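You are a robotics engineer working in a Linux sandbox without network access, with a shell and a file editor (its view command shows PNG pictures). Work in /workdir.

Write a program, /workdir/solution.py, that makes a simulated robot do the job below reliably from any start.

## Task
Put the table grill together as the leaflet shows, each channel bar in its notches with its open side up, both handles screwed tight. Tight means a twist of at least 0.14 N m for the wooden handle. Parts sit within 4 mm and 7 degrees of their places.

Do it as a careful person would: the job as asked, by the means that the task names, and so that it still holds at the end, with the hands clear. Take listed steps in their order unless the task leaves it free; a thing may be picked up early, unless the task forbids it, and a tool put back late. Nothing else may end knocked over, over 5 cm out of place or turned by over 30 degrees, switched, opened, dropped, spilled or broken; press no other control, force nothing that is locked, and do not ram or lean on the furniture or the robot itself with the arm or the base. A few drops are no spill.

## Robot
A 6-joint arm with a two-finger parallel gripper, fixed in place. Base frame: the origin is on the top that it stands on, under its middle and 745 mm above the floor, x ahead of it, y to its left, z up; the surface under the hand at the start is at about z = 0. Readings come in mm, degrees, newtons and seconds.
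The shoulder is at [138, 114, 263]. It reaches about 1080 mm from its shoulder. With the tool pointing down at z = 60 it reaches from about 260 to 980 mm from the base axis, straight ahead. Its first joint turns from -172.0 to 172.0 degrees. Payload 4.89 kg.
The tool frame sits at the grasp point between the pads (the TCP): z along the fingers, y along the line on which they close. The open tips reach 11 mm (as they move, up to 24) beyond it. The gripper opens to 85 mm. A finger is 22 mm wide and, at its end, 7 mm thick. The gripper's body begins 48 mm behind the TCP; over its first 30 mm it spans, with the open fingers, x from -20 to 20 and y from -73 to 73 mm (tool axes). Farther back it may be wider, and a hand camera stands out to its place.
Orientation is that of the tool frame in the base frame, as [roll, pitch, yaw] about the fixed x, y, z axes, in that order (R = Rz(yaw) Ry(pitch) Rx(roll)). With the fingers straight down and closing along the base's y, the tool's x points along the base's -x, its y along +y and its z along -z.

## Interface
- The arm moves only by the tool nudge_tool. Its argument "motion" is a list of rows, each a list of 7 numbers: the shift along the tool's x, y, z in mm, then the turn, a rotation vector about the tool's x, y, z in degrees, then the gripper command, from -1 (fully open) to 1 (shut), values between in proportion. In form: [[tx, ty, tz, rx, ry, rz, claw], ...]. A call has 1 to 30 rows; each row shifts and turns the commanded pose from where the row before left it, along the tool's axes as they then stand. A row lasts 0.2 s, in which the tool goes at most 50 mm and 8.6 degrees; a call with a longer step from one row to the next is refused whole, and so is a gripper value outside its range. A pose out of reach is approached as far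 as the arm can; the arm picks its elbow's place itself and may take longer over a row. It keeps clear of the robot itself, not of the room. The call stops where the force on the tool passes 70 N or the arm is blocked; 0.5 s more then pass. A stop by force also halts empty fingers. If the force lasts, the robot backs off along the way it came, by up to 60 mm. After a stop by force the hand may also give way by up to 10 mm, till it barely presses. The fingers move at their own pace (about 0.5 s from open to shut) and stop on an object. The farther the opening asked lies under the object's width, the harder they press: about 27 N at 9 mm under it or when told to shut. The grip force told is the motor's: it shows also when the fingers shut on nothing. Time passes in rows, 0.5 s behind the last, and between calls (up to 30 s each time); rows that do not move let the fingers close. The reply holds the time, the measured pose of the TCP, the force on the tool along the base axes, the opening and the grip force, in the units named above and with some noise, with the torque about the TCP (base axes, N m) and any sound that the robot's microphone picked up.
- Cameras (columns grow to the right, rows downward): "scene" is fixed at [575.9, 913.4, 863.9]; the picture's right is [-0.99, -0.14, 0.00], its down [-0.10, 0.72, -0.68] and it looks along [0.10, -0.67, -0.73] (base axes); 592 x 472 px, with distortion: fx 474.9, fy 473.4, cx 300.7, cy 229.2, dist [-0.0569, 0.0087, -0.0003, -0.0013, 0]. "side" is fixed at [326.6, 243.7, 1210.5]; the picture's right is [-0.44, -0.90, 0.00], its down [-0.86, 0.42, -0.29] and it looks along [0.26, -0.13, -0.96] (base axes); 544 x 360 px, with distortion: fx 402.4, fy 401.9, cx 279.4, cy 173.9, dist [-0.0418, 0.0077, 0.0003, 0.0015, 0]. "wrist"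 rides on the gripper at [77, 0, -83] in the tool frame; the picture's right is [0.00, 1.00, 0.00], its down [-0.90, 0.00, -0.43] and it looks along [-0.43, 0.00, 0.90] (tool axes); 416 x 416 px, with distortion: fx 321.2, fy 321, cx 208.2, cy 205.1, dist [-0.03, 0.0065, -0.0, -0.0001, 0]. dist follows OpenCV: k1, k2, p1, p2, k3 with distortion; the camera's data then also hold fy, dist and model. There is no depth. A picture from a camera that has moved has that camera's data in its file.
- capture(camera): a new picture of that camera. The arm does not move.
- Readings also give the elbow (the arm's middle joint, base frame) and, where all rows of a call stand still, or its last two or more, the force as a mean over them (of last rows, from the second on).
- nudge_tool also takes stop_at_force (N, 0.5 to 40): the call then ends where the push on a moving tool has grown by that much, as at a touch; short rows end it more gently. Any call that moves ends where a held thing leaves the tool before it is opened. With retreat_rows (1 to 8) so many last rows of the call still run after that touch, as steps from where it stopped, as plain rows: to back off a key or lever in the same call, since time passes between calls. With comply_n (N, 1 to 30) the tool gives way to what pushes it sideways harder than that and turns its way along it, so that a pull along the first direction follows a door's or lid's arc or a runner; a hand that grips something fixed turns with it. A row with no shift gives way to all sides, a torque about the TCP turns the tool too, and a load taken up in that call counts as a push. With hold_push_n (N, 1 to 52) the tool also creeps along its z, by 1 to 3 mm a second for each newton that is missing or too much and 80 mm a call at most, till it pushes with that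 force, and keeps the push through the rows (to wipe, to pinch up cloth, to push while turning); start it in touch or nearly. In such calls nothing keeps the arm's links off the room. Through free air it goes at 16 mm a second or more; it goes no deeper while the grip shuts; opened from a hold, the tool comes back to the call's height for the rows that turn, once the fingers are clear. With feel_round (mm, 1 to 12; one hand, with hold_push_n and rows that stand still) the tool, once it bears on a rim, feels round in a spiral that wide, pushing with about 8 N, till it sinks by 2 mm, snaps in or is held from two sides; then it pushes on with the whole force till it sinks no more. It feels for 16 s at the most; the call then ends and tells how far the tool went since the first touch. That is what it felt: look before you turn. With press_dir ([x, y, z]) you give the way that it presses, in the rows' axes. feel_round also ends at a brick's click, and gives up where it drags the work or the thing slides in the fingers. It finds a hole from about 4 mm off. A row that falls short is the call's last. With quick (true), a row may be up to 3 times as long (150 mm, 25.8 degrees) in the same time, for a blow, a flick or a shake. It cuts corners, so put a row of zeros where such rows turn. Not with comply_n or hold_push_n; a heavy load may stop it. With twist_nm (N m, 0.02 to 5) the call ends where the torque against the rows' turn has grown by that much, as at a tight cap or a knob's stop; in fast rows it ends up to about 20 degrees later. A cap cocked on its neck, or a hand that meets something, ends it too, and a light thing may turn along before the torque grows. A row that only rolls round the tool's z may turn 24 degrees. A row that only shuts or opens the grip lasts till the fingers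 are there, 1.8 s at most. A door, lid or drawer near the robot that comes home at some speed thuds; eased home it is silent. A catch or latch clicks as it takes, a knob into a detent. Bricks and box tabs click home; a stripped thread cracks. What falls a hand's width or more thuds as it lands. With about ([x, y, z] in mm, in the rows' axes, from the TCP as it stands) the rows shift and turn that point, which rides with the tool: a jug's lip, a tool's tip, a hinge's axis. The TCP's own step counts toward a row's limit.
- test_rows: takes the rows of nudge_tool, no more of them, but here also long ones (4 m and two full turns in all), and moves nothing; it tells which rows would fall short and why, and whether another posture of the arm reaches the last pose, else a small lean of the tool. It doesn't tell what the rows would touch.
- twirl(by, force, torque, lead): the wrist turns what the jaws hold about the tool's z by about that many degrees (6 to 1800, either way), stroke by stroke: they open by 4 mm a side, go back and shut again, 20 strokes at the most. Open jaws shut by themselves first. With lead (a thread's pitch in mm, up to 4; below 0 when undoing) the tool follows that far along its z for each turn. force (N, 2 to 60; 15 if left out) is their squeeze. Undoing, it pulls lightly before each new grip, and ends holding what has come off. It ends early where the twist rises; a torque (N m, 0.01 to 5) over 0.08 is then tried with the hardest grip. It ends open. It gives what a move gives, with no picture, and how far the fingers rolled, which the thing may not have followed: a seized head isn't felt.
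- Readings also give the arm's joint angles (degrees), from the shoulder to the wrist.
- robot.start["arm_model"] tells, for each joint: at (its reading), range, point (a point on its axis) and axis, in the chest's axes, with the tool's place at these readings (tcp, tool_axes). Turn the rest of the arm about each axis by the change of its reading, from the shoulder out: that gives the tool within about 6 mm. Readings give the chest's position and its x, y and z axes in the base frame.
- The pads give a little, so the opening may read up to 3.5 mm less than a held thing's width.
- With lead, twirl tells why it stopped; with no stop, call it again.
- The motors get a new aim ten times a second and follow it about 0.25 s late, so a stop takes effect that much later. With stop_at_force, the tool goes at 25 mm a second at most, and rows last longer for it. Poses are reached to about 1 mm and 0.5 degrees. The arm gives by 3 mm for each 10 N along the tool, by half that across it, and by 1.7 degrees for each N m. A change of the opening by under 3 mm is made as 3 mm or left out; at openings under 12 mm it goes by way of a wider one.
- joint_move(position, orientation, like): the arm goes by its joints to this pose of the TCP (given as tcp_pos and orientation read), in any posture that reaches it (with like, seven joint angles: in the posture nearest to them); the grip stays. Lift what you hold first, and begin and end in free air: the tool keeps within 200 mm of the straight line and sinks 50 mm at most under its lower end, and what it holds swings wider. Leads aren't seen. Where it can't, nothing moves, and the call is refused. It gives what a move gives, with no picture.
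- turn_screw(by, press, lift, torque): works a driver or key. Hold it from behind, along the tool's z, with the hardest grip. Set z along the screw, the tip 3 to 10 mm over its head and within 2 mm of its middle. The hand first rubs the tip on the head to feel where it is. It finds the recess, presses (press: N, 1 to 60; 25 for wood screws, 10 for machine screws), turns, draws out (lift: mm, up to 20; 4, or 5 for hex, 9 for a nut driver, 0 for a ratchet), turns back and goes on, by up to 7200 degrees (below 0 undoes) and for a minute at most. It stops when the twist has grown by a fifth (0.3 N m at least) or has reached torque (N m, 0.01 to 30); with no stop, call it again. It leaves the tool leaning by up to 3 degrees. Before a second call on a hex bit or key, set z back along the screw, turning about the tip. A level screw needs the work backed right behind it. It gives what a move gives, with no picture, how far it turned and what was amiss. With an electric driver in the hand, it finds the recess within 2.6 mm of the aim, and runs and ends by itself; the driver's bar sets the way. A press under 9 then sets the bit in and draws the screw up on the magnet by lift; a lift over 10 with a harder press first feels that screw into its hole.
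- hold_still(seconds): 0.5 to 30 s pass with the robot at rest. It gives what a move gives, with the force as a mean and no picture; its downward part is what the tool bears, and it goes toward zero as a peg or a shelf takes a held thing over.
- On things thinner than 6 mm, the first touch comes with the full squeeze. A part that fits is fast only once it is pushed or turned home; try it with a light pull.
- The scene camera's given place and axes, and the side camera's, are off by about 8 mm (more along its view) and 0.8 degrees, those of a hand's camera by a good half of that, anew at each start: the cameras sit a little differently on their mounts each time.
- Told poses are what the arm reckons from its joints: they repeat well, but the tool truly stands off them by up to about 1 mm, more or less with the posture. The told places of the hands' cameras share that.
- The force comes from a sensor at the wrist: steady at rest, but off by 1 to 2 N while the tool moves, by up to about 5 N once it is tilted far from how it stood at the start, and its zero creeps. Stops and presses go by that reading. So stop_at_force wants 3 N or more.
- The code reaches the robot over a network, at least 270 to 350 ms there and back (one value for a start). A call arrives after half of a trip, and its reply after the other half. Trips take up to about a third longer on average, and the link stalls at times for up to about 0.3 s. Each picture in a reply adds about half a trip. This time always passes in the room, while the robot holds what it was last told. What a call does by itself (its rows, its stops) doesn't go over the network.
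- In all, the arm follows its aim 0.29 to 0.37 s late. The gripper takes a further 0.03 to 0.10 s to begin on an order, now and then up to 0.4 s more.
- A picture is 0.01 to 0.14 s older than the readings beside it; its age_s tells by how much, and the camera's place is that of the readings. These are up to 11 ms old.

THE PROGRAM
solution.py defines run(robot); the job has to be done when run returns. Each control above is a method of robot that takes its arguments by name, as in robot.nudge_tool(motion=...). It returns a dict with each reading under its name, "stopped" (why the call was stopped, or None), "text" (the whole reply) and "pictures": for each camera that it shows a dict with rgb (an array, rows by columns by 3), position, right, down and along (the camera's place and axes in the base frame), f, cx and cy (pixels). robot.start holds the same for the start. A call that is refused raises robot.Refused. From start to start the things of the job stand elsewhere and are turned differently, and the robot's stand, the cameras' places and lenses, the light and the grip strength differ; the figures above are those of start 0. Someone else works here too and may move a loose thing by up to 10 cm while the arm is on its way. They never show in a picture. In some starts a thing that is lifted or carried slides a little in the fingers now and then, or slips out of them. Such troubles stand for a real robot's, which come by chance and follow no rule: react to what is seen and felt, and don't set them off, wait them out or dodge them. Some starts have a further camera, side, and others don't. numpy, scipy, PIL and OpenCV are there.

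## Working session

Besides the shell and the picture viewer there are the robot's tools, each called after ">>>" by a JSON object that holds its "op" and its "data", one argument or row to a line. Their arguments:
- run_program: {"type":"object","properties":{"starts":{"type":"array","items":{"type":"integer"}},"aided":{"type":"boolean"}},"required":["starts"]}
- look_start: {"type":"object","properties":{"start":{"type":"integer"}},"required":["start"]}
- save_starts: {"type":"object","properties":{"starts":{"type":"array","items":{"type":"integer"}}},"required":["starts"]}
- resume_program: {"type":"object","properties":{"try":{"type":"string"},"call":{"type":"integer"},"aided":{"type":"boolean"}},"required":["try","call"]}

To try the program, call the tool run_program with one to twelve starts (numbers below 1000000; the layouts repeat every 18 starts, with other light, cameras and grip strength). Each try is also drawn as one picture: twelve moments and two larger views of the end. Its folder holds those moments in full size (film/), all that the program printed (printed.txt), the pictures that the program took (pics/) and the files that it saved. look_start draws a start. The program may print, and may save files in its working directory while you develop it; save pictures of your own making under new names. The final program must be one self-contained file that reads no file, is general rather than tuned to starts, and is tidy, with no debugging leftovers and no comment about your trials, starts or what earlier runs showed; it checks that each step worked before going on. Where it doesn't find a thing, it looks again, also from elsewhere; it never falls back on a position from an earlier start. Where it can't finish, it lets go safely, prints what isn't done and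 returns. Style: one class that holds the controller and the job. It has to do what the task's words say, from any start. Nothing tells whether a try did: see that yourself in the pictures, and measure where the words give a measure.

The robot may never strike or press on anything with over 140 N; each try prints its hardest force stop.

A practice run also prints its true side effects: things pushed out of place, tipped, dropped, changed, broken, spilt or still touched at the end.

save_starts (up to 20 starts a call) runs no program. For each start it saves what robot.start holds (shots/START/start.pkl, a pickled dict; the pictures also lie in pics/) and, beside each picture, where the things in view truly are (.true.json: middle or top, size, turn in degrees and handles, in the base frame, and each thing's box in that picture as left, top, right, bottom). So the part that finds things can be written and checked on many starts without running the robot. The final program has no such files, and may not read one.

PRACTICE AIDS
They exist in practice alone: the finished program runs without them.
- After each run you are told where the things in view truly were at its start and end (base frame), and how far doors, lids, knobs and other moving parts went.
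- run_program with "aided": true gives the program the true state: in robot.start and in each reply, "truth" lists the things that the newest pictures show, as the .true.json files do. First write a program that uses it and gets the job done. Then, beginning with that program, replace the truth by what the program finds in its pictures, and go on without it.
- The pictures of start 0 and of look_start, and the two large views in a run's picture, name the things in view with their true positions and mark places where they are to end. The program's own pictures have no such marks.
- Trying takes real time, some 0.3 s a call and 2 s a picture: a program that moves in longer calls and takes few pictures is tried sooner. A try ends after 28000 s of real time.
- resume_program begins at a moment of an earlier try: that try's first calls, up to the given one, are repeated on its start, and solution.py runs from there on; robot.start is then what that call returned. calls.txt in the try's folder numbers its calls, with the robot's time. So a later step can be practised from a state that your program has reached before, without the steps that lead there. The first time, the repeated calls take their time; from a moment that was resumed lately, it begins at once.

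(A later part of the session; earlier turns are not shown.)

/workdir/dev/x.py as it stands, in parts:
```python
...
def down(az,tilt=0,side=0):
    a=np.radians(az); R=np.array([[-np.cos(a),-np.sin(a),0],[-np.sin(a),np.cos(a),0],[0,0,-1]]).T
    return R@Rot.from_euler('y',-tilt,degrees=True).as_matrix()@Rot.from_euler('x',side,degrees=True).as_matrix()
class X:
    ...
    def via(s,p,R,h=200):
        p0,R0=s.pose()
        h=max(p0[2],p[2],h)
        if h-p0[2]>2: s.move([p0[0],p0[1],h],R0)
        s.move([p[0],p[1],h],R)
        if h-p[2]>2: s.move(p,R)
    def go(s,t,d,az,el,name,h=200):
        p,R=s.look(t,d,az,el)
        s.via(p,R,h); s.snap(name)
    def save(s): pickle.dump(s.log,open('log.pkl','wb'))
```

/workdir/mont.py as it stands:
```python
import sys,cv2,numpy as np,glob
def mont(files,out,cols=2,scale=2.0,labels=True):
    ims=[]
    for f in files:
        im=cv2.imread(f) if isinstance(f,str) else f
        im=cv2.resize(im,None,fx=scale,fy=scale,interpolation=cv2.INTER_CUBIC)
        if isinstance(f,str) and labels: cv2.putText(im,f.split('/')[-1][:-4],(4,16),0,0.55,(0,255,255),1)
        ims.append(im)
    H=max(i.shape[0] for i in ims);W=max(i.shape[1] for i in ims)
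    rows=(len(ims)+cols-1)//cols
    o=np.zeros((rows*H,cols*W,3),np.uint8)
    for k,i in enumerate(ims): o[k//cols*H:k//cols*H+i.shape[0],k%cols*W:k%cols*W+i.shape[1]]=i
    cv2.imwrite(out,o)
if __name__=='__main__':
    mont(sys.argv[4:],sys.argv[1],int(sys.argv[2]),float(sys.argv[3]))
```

View /workdir/v/a.png

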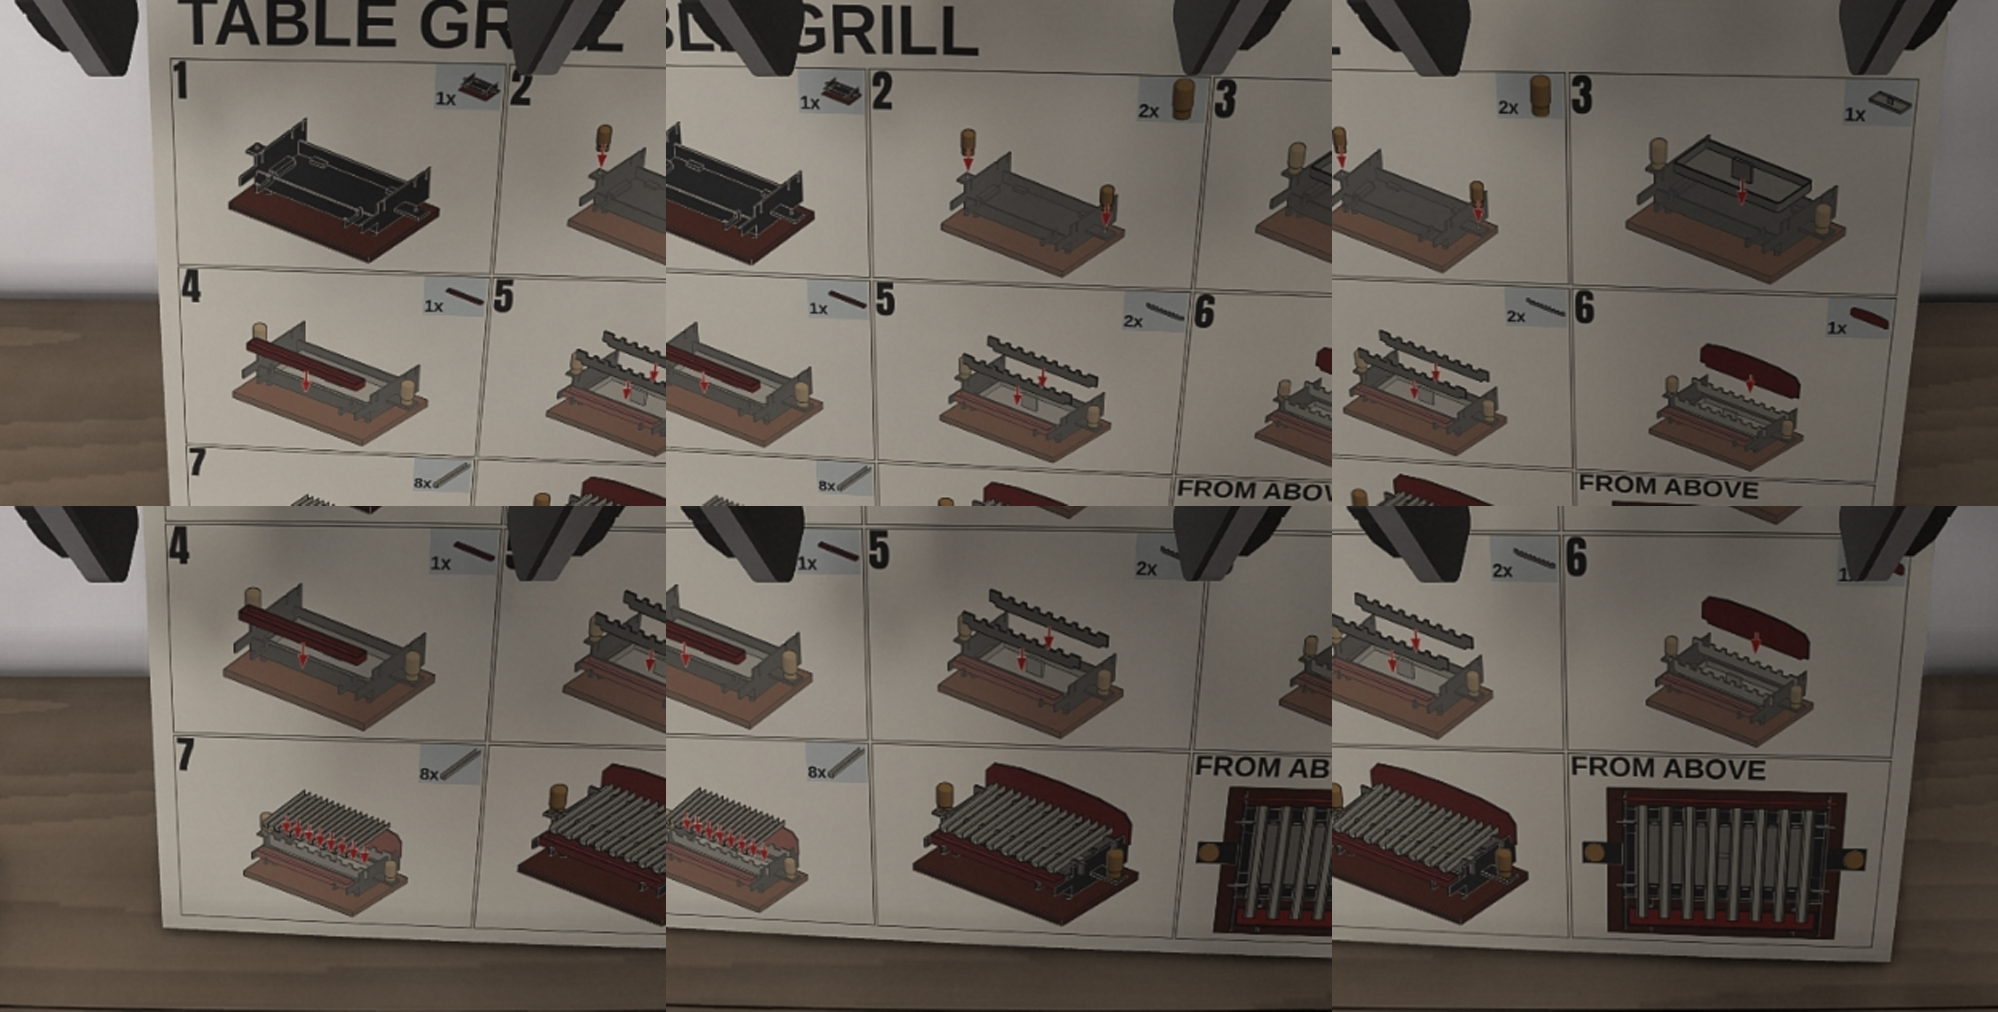

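View /workdir/v/b.png

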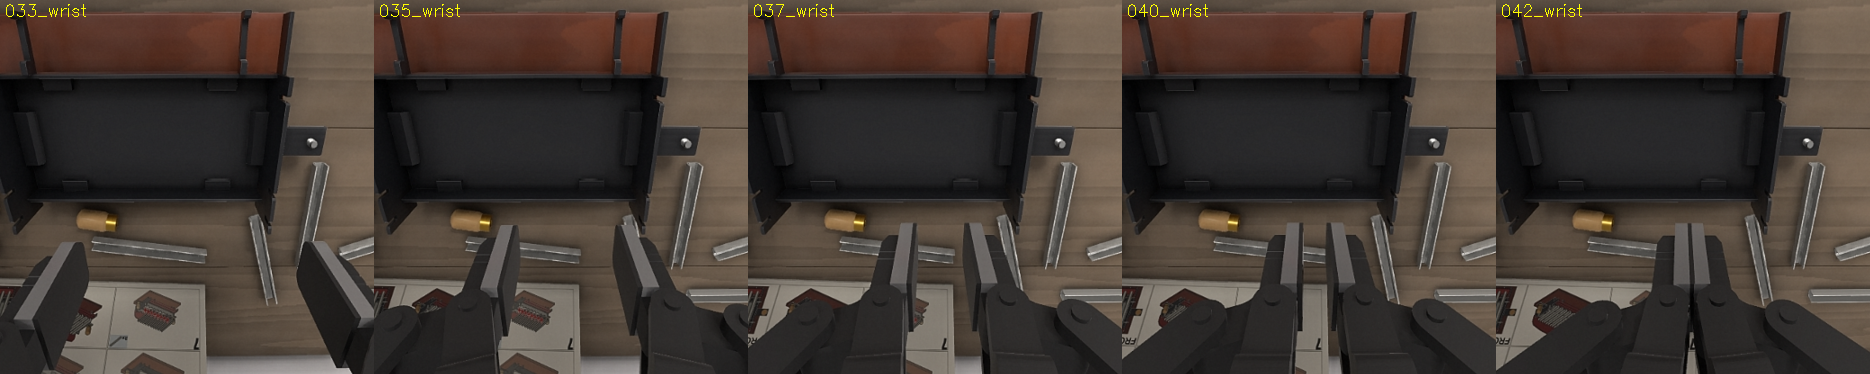

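```bash
cd /workdir; cat > dev/geo.py <<'E'
import numpy as np,cv2,json,glob,pickle
from scipy.spatial.transform import Rotation as Rot
from scipy.optimize import least_squares
class Cam:
    def __init__(s,d,fix=None):
        s.d=d; s.K=np.array([[d['f'],0,d['cx']],[0,d['fy'],d['cy']],[0,0,1.]]); s.dist=np.array(d['dist'],float)
        s.R0=Rot.from_matrix(np.array([d['right'],d['down'],d['along']]).T).as_matrix(); s.p0=np.array(d['position'],float)
        s.rgb=d.get('rgb'); s.set(np.zeros(6) if fix is None else fix)
    def set(s,fix):
        s.R=s.R0@Rot.from_rotvec(np.radians(fix[3:])).as_matrix(); s.p=s.p0+s.R0@fix[:3]
    def proj(s,P):
        c=(np.asarray(P,float)-s.p)@s.R; x=c[...,0]/c[...,2];y=c[...,1]/c[...,2]
        k1,k2,p1,p2,_=s.dist;r=x*x+y*y;g=1+k1*r+k2*r*r
        return np.stack([s.K[0,0]*(x*g+2*p1*x*y+p2*(r+2*x*x))+s.K[0,2],s.K[1,1]*(y*g+p1*(r+2*y*y)+2*p2*x*y)+s.K[1,2]],-1)
    def ray(s,uv):
        n=cv2.undistortPoints(np.asarray(uv,float).reshape(-1,1,2),s.K,s.dist).reshape(-1,2)
        d=np.c_[n,np.ones(len(n))]@s.R.T
        return d/np.linalg.norm(d,axis=1)[:,None]
    def onz(s,uv,z):
        d=s.ray(uv);return s.p+d*((z-s.p[2])/d[:,2])[:,None]
    def onplane(s,uv,ax,val):
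        d=s.ray(uv);return s.p+d*((val-s.p[ax])/d[:,ax])[:,None]
def load(png,fix=None):
    d=json.load(open(png[:-4]+'.json'));d['rgb']=cv2.imread(png)[...,::-1].copy();return Cam(d,fix)
def tri(cams,uvs):
    A=np.zeros((3,3));b=np.zeros(3)
    for c,uv in zip(cams,uvs):
        d=c.ray(uv)[0];M=np.eye(3)-np.outer(d,d);A+=M;b+=M@c.p
    P=np.linalg.solve(A,b)
    return P,max(np.linalg.norm(c.proj(P)-uv) for c,uv in zip(cams,uvs))
def calib(cams,verbose=True):
    sift=cv2.SIFT_create(contrastThreshold=0.012)
    F=[]
    for c in cams:
        g=cv2.resize(cv2.cvtColor(c.rgb,cv2.COLOR_RGB2GRAY),None,fx=2,fy=2,interpolation=cv2.INTER_CUBIC)
        m=np.full(g.shape,255,np.uint8);m[520:,:220]=0;m[520:,620:]=0
        k,d=sift.detectAndCompute(g,m);F.append(((np.array([q.pt for q in k])-0.25+0.5)/2-0.5,d))
    M=[]
    for i in range(len(cams)):
        for j in range(i):
            if np.linalg.norm(cams[i].p-cams[j].p)<30: continue
            mm=[a for a,b in cv2.BFMatcher().knnMatch(F[i][1],F[j][1],k=2) if a.distance<0.7*b.distance]
            if len(mm)<4: continue
            M.append((i,j,F[i][0][[a.queryIdx for a in mm]],F[j][0][[a.trainIdx for a in mm]]))
    def res(x,sel=None):
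        for c in cams:c.set(x)
        out=[]
        for i,j,a,b in M:
            da,db=cams[i].ray(a),cams[j].ray(b);n=np.cross(da,db);n/=np.linalg.norm(n,axis=1)[:,None]
            out.append(n@(cams[i].p-cams[j].p))
        return np.concatenate(out)
    x=np.zeros(6)
    for sc in (4,1.5,0.5):
        s=least_squares(lambda x:np.r_[res(x),x/[5,5,5,.5,.5,.5]*0.5],x,loss='cauchy',f_scale=sc);x=s.x
    r=res(x)
    if verbose: print('fix',x.round(2),len(r),(abs(r)<1).sum(),np.median(abs(r)),np.sqrt(np.diag(np.linalg.inv(s.jac.T@s.jac))).round(2)*0.5)
    return x
E
cat > dev/c1.py <<'E'
from geo import *
fs=sorted(glob.glob('../runs/004_start1/pics/*wrist.png'))+sorted(glob.glob('../runs/005_start1/pics/*wrist.png'))[1:8]
cams=[load(f) for f in fs]
x=calib(cams); np.save('fix1.npy',x)
# pole
for name,pts in {'pole':[(1,(530,122)),(4,(537,117)),(5,(33,210)),(6,(502,99)),(13,(456,105)),(14,(510,95)),(15,(521,107)),(17,(481,109))]}.items():
    cs=[load(f'../shots/{i}/pics/000_scene.png') for i,_ in pts]
    for c,(i,uv) in zip(cs,pts): print(i,c.onz([uv],105).round())
E
cd dev; python3 c1.py
```

```text
fix [-3.11 -0.96  3.19  0.01  0.57  0.01] 12858 4258 35.96947318164058 [0.11  0.09  0.12  0.    0.01  0.005]
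1 [[ -68. -155.  105.]]
4 [[ -79. -155.  105.]]
5 [[ -70. -245.  105.]]
6 [[ -59. -176.  105.]]
13 [[ -65. -151.  105.]]
14 [[ -70. -150.  105.]]
15 [[ -84. -154.  105.]]
17 [[ -85. -148.  105.]]
```

```bash
cd /workdir/dev; cat > rect.py <<'E'
from geo import *
def rect(cam,O,U,V,ur,vr,s=5,gamma=0.55,grid=10):
    us=np.arange(ur[0],ur[1],1/s);vs=np.arange(vr[1],vr[0],-1/s)
    P=np.array(O,float)+us[None,:,None]*np.array(U,float)+vs[:,None,None]*np.array(V,float)
    uv=cam.proj(P).astype(np.float32)
    im=cv2.remap(cam.rgb[...,::-1].copy(),uv[...,0],uv[...,1],cv2.INTER_CUBIC)
    im=(255*(im/255.)**gamma).astype(np.uint8); ov=im.copy()
    for u in range(int(np.ceil(ur[0]/grid))*grid,int(ur[1]),grid):
        x=int(round((u-ur[0])*s));cv2.line(ov,(x,0),(x,im.shape[0]),(255,255,0),1)
    for v in range(int(np.ceil(vr[0]/grid))*grid,int(vr[1]),grid):
        y=int(round((vr[1]-v)*s));cv2.line(ov,(0,y),(im.shape[1],y),(255,255,0),1)
    im=cv2.addWeighted(im,0.8,ov,0.2,0)
    for u in range(int(np.ceil(ur[0]/grid))*grid,int(ur[1]),grid):
        cv2.putText(im,str(u),(int((u-ur[0])*s)-10,12),0,0.4,(0,255,255),1)
    for v in range(int(np.ceil(vr[0]/grid))*grid,int(vr[1]),grid):
        cv2.putText(im,str(v),(0,int((vr[1]-v)*s)+4),0,0.4,(0,255,255),1)
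    return im
def stack(ims,out):
    W=max(i.shape[1] for i in ims)
    cv2.imwrite(out,np.vstack([np.pad(i,((0,4),(0,W-i.shape[1]),(0,0))) for i in ims]))
E
cat > m1.py <<'E'
from rect import *
fix=np.load('fix1.npy')
C={int(f.split('/')[-1][:3]):load(f,fix) for f in glob.glob('../runs/004_start1/pics/*wrist.png')}
def T(name,*obs):
    # montage coords (2x, tiles of 832)
    cs=[C[o[0]] for o in obs];uv=[np.array([(o[1]%832+.5)/2-.5,(o[2]%832+.5)/2-.5]) for o in obs]
    P,e=tri(cs,uv);print(name,(P-[400,-330,0]).round(1),round(e,2))
T('studL top',(5,708,438),(10,1391,455),(20,1214,1357),(25,532,471),(30,1594,447))
T('studR top',(5,113,439),(14,274,1285),(39,1287,1361),(34,310,1300))
T('tabL front outer corner top',(10,1428,407),(20,1255,1366),(5,724,411))
T('tabL rear outer corner top',(10,1427,493),(20,1177,1366),(5,724,461))
T('base front L top',(10,1317,139),(30,1616,171),(25,502,10))
T('base front R top',(14,348,967),(30,876,173))
T('base rear L',(10,1312,653),(25,453,484))
T('bracket L front top',(10,1152,88),(25,231,146),(20,1590,1176))
T('bracket R front top',(14,516,918),(34,635,980),(39,917,1184))
T('bracket L rear top',(10,1153,240),(25,266,322),(20,1445,1177))
T('plateL front top corner',(10,1271,236),(25,412,433),(20,1425,1319))
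T('plateL rear top corner',(10,1270,765),(25,410,646),(20,904,1319))
T('ear L front top',(10,1269,85),(25,415,148),(20,1560,1275))
T('plateR front top corner',(14,397,1068),(34,436,1294),(39,1081,1324))
T('plateR rear top corner',(14,398,1597),(39,1596,1322))
E
python3 m1.py
```

```text
studL top [178.4 -12.9  74.3] 1.14
studR top [-178.2  -12.7   74.9] 0.72
tabL front outer corner top [193.3   2.6  64.5] 0.55
tabL rear outer corner top [194.5 -28.6  63.2] 0.64
base front L top [159.1 108.5  16. ] 1.31
base front R top [-158.2  108.7   18.5] 0.37
base rear L [ 159.  -109.1   16.6] 0.39
bracket L front top [100.2 103.7  77.8] 2.41
bracket R front top [-100.1  103.4   78.3] 1.98
bracket L rear top [99.9 57.7 78.4] 2.61
plateL front top corner [135.4  51.8 106.3] 5.35
plateL rear top corner [ 136.7 -105.6  100.1] 1.1
ear L front top [136.7 104.2  79.6] 0.99
plateR front top corner [-135.2   49.9  111.1] 10.95
plateR rear top corner [-136.9 -105.6  100.5] 0.53
```

```bash
cd /workdir/dev; cat > m2.py <<'E'
from rect import *
fix=np.load('fix1.npy')
C={int(f.split('/')[-1][:3]):load(f,fix) for f in glob.glob('../runs/004_start1/pics/*wrist.png')}
O=np.array([400,-330,0.])
ims=[rect(C[20],O+[134,0,0],[0,-1,0],[0,0,1],(-115,115),(45,112),7),
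     rect(C[39],O+[-134,0,0],[0,-1,0],[0,0,1],(-115,115),(45,112),7),
     rect(C[20],O+[97,0,0],[0,-1,0],[0,0,1],(-115,115),(50,90),7),
     rect(C[39],O+[-97,0,0],[0,-1,0],[0,0,1],(-115,115),(50,90),7)]
stack(ims,'../v/a.png')
E
python3 m2.py
```

```text
(no output)
```

View /workdir/v/a.png

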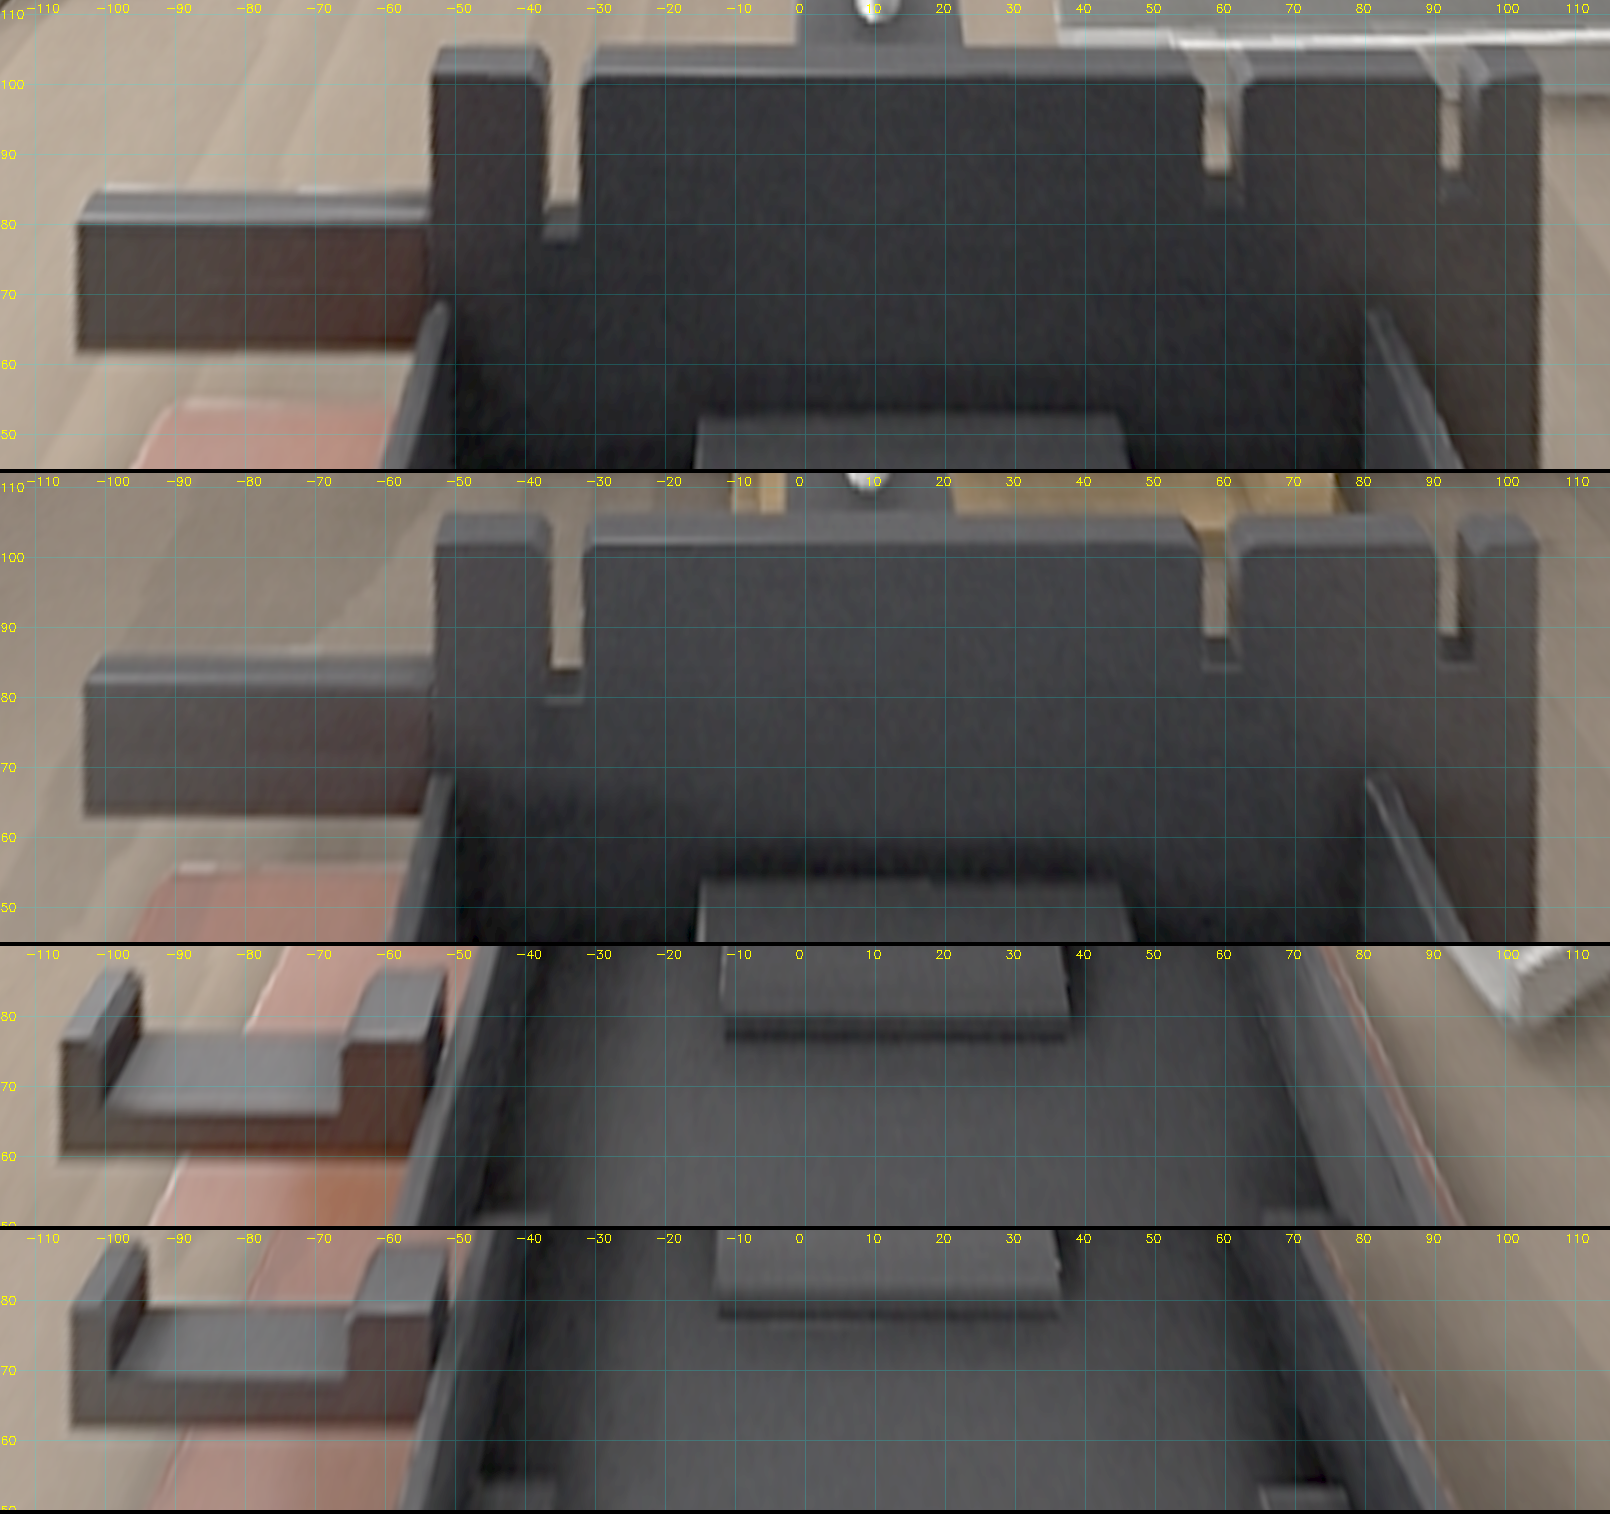

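```bash
cd /workdir/dev; cat > m3.py <<'E'
from rect import *
fix=np.load('fix1.npy')
C={int(f.split('/')[-1][:3]):load(f,fix) for f in glob.glob('../runs/004_start1/pics/*wrist.png')}
a=np.radians(-89);U=np.array([np.cos(a),np.sin(a),0]);N=np.array([-U[1],U[0],0])
ims=[rect(C[49],np.array([162,-390,0])+2*N,U,[0,0,1],(-160,160),(0,55),5.5),
     rect(C[49],np.array([78,-391,0])+2*N,U,[0,0,1],(-160,160),(0,100),5.5),
     rect(C[44],np.array([120,-390,43]),U,N,(-160,160),(-60,65),5.5)]
stack(ims,'../v/a.png')
E
python3 m3.py
cat > e2.py <<'E'
def run(robot):
    x=X(robot)
    # bar from low angles (centre 683,-171, long axis at -60 deg)
    c=np.array([683,-171,8.]);u=np.array([np.cos(np.radians(-60)),np.sin(np.radians(-60)),0])
    x.go(c-u*85,150,-60,35,'bar_end')
    x.go(c-u*40,170,30,40,'bar_side')
    x.go(c,200,30,80,'bar_top')
    x.go([474,-166,14],130,-60,65,'handle')
    x.go([304,-92,10],260,-97,60,'gutter')
    x.go([400,-100,10],150,-97,45,'gutter')
    x.go([162,-300,30],170,-180,45,'rail')
    x.go([162,-480,30],170,-180,45,'rail')
    x.go([400,-330,30],260,-90,70,'fb')
    x.go([400,-330,30],260,0,70,'fb')
    x.go([155,-612,50],150,-90,50,'leaf')
    x.via(np.array([200,-400,280]),down(-90))
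    x.go([-88,-335,20],330,-165,45,'pan',280)
    x.save()
E
cat x.py e2.py > ../solution.py
```

```text
(no output)
```

View /workdir/v/a.png

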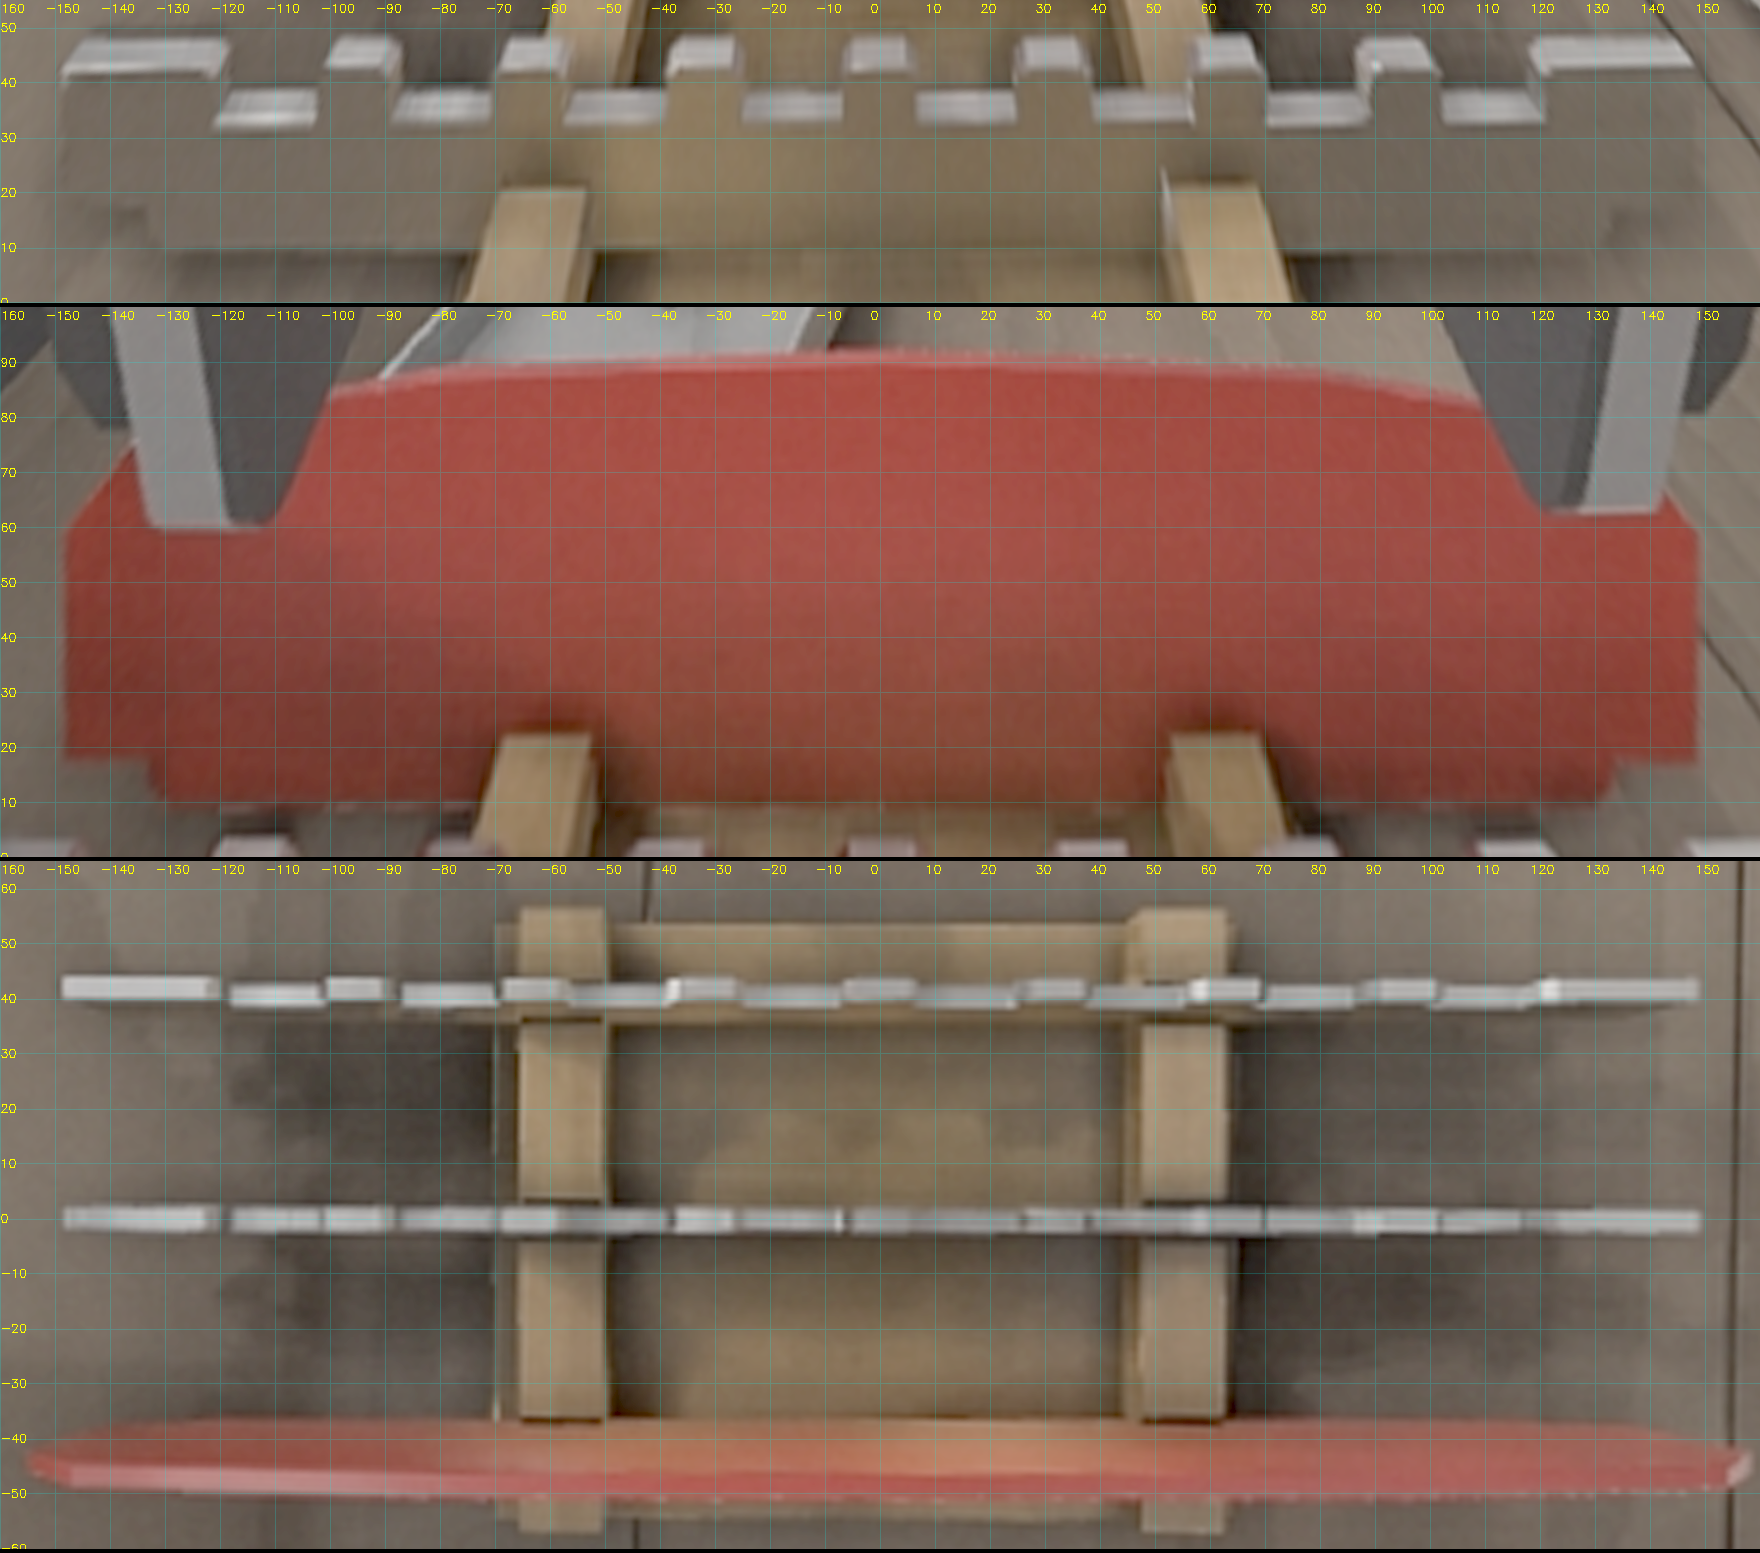

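>>> {"op": "run_program", "data": {
  "starts": [1],
  "aided": true
}}

```text
start 1: the program ran to its end; ended at 76 s after 48 calls; force stops 0; side effects: none; picture: runs/006_start1/film.png
truly, at the start (base frame, mm): table grill firebox middle [400.0, -330.0, 51.0], turned -180.0 degrees; ember pan middle [-88.0, -335.0, 21.0], turned -165.0 degrees; grease gutter middle [304.0, -92.0, 9.0], turned -7.0 degrees; notched rail middle [162.0, -390.0, 26.0], turned -89.0 degrees; notched rail middle [120.0, -390.0, 26.0], turned -89.0 degrees; wind shield middle [78.0, -391.0, 49.0], turned -89.0 degrees; channel bar middle [683.0, -171.0, 8.0], turned -150.0 degrees; channel bar middle [774.0, -310.0, 8.0], turned -79.0 degrees; channel bar middle [857.0, -404.0, 8.0], turned -102.0 degrees; channel bar middle [746.0, -626.0, 8.0], turned 89.0 degrees; channel bar middle [625.0, -476.0, 8.0], turned 1.0 degrees; channel bar middle [764.0, -507.0, 8.0], turned -68.0 degrees; channel bar middle [393.0, -528.0, 8.0], turned 82.0 degrees; channel bar middle [568.0, -555.0, 8.0], turned -165.0 degrees; wooden handle middle [474.0, -166.0, 14.0], turned -167.0 degrees; wooden handle middle [324.0, -474.0, 14.0], turned 172.0 degrees
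truly, at the end (base frame, mm): table grill firebox middle [400.0, -330.0, 51.0], turned -180.0 degrees; ember pan middle [-88.0, -335.0, 21.0], turned -165.0 degrees; grease gutter middle [304.0, -92.0, 9.0], turned -7.0 degrees; notched rail middle [162.0, -390.0, 26.0], turned -89.0 degrees; notched rail middle [120.0, -390.0, 26.0], turned -89.0 degrees; wind shield middle [78.0, -391.0, 49.0], turned -89.0 degrees; channel bar middle [683.0, -171.0, 8.0], turned -150.0 degrees; channel bar middle [774.0, -310.0, 8.0], turned -79.0 degrees; channel bar middle [857.0, -404.0, 8.0], turned -102.0 degrees; channel bar middle [746.0, -626.0, 8.0], turned 89.0 degrees; channel bar middle [625.0, -476.0, 8.0], turned 1.0 degrees; channel bar middle [764.0, -507.0, 8.0], turned -68.0 degrees; channel bar middle [393.0, -528.0, 8.0], turned 82.0 degrees; channel bar middle [568.0, -555.0, 8.0], turned -165.0 degrees; wooden handle middle [474.0, -166.0, 14.0], turned -167.0 degrees; wooden handle middle [324.0, -474.0, 14.0], turned 172.0 degrees
 -0.19 -0.09] None 42.3 [-77.6, 8.2, 0.0, 145.3, 149.2, 109.2, 103.0] F [-0.2, 0.8, 0.9] gap 85.3
move [ 181.5 -299.4  200. ] err [ 0.6  0.3 -0.1] [-0.13  0.1  -0.09] None 44.2 [-77.6, -9.5, 0.0, 138.5, 125.0, 109.1, 102.9] F [-0.2, 0.6, -0.2] gap 85.3
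move [ 182. -480.  200.] err [-0.3 -0.7  0. ] [ 0.33 -0.19 -0.19] None 46.2 [-82.0, 13.3, 0.0, 114.9, 125.1, 109.4, 98.4] F [0.2, 1.0, 0.5] gap 85.3
move [ 182.  -480.    97.5] err [-0.8 -0.4  0.1] [0.07 0.11 0.47] None 47.8 [-82.2, 24.5, 0.0, 120.0, 141.7, 109.1, 98.7] F [-0.1, 0.9, 0.9] gap 85.3
move [ 181.2 -480.4  200. ] err [ 0.7  0.2 -0.2] [-0.1  0.1  0. ] None 49.8 [-82.1, 13.1, 0.0, 115.3, 125.7, 109.0, 98.8] F [0.2, 0.5, 0.1] gap 85.3
move [ 400.  -309.6  200. ] err [-1.1  1.1 -0.8] [ 0.21 -0.19 -0.1 ] None 53.1 [-60.6, 5.9, 0.0, 121.3, 122.4, 87.6, 29.2] F [-0.1, -0.3, 0.4] gap 85.3
move [ 400.  -309.6  184.2] err [ 0.1 -0.4 -0.1] [ 0.2  -0.19  0.  ] None 54.3 [-60.7, 7.6, 0.0, 122.1, 124.9, 87.5, 29.2] F [0.1, -0.6, 0.5] gap 85.3
move [ 400.1 -310.   200. ] err [ 0.  -0.2 -0.2] [0. 0. 0.] None 55.9 [-60.7, 6.1, 0.0, 121.0, 122.3, 87.5, 29.2] F [0.2, 0.0, -0.2] gap 85.3
move [ 379.6 -330.   200. ] err [-0.2  0.  -0.1] [-0.4  -0.29 -0.  ] None 59.2 [-60.5, 6.3, 0.0, 121.3, 124.6, 94.4, -60.4] F [0.3, 0.1, 0.1] gap 85.3
move [ 379.6 -330.   184.2] err [ 0.5 -0.2  0.2] [-0.11  0.11  0.1 ] None 60.4 [-60.2, 8.0, 0.0, 122.3, 127.3, 94.9, -60.0] F [0.2, 0.0, 0.6] gap 85.3
move [ 380.1 -330.2  200. ] err [ 0.   0.  -0.3] [0. 0. 0.] None 62.0 [-60.2, 6.5, 0.0, 121.2, 124.7, 94.9, -60.0] F [-0.2, 0.4, 0.0] gap 85.3
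move [ 155.  -610.8  200. ] err [ 1.  -0.4  1.6] [-0.   -0.29 -0.39] None 65.3 [-94.0, 19.9, 0.0, 110.1, 144.7, 89.0, -4.2] F [0.4, 0.2, -0.6] gap 85.3
move [ 155.  -610.8  103.7] err [ 0.4  0.  -0.4] [-0.15  0.11  0.19] None 66.9 [-94.1, 30.3, 0.0, 113.5, 158.2, 88.8, -3.8] F [-0.2, -0.8, 0.1] gap 85.3
move [ 155.4 -610.8  280. ] err [ 0.6 -0.1  0.6] [-0.  -0.1 -0. ] None 69.1 [-94.1, 13.7, 0.0, 104.6, 132.6, 88.8, -3.8] F [0.0, -0.1, -0.5] gap 85.3
move [ 200. -400.  280.] err [-0.4  0.8 -0.5] [ 0.2 -0.1  0.1] None 71.2 [-89.1, -7.5, 0.0, 122.1, 114.7, 90.2, 1.0] F [0.6, -0.4, 0.4] gap 85.3
move [  40.6 -300.5  280. ] err [-0.2 -0.6  0.1] [-0.07  0.41 -0.19] None 74.1 [-106.5, -29.9, 0.0, 140.9, 121.3, 106.1, 56.8] F [0.3, 0.2, 0.9] gap 85.3
move [  40.6 -300.5  200.6] err [-0.3  0.1  0.3] [ 0.3  -0.39 -0.28] None 75.5 [-105.8, -20.1, 0.0, 149.9, 140.1, 107.0, 57.4] F [-0.5, 0.4, 0.9] gap 85.3
```

```bash
cd /workdir; R=$(ls -d runs/*_start1 | tail -1); echo $R; F=($(ls $R/pics/*wrist.png | tail -n +2)); python3 mont.py v/a.png 3 1.55 ${F[0]} ${F[1]} ${F[2]} ${F[3]} ${F[5]} ${F[11]}; echo ${F[@]}; python3 - <<E
import cv2,numpy as np
im=cv2.rotate(cv2.imread("${F[10]}"),cv2.ROTATE_180)
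im=(255*(im/255.)**0.6).astype(np.uint8)
cv2.imwrite('v/b.png',cv2.resize(im[60:400],None,fx=3,fy=3,interpolation=cv2.INTER_CUBIC))
E
```

```text
runs/006_start1
runs/006_start1/pics/004_wrist.png runs/006_start1/pics/009_wrist.png runs/006_start1/pics/014_wrist.png runs/006_start1/pics/019_wrist.png runs/006_start1/pics/024_wrist.png runs/006_start1/pics/029_wrist.png runs/006_start1/pics/034_wrist.png runs/006_start1/pics/039_wrist.png runs/006_start1/pics/044_wrist.png runs/006_start1/pics/049_wrist.png runs/006_start1/pics/054_wrist.png runs/006_start1/pics/060_wrist.png
```

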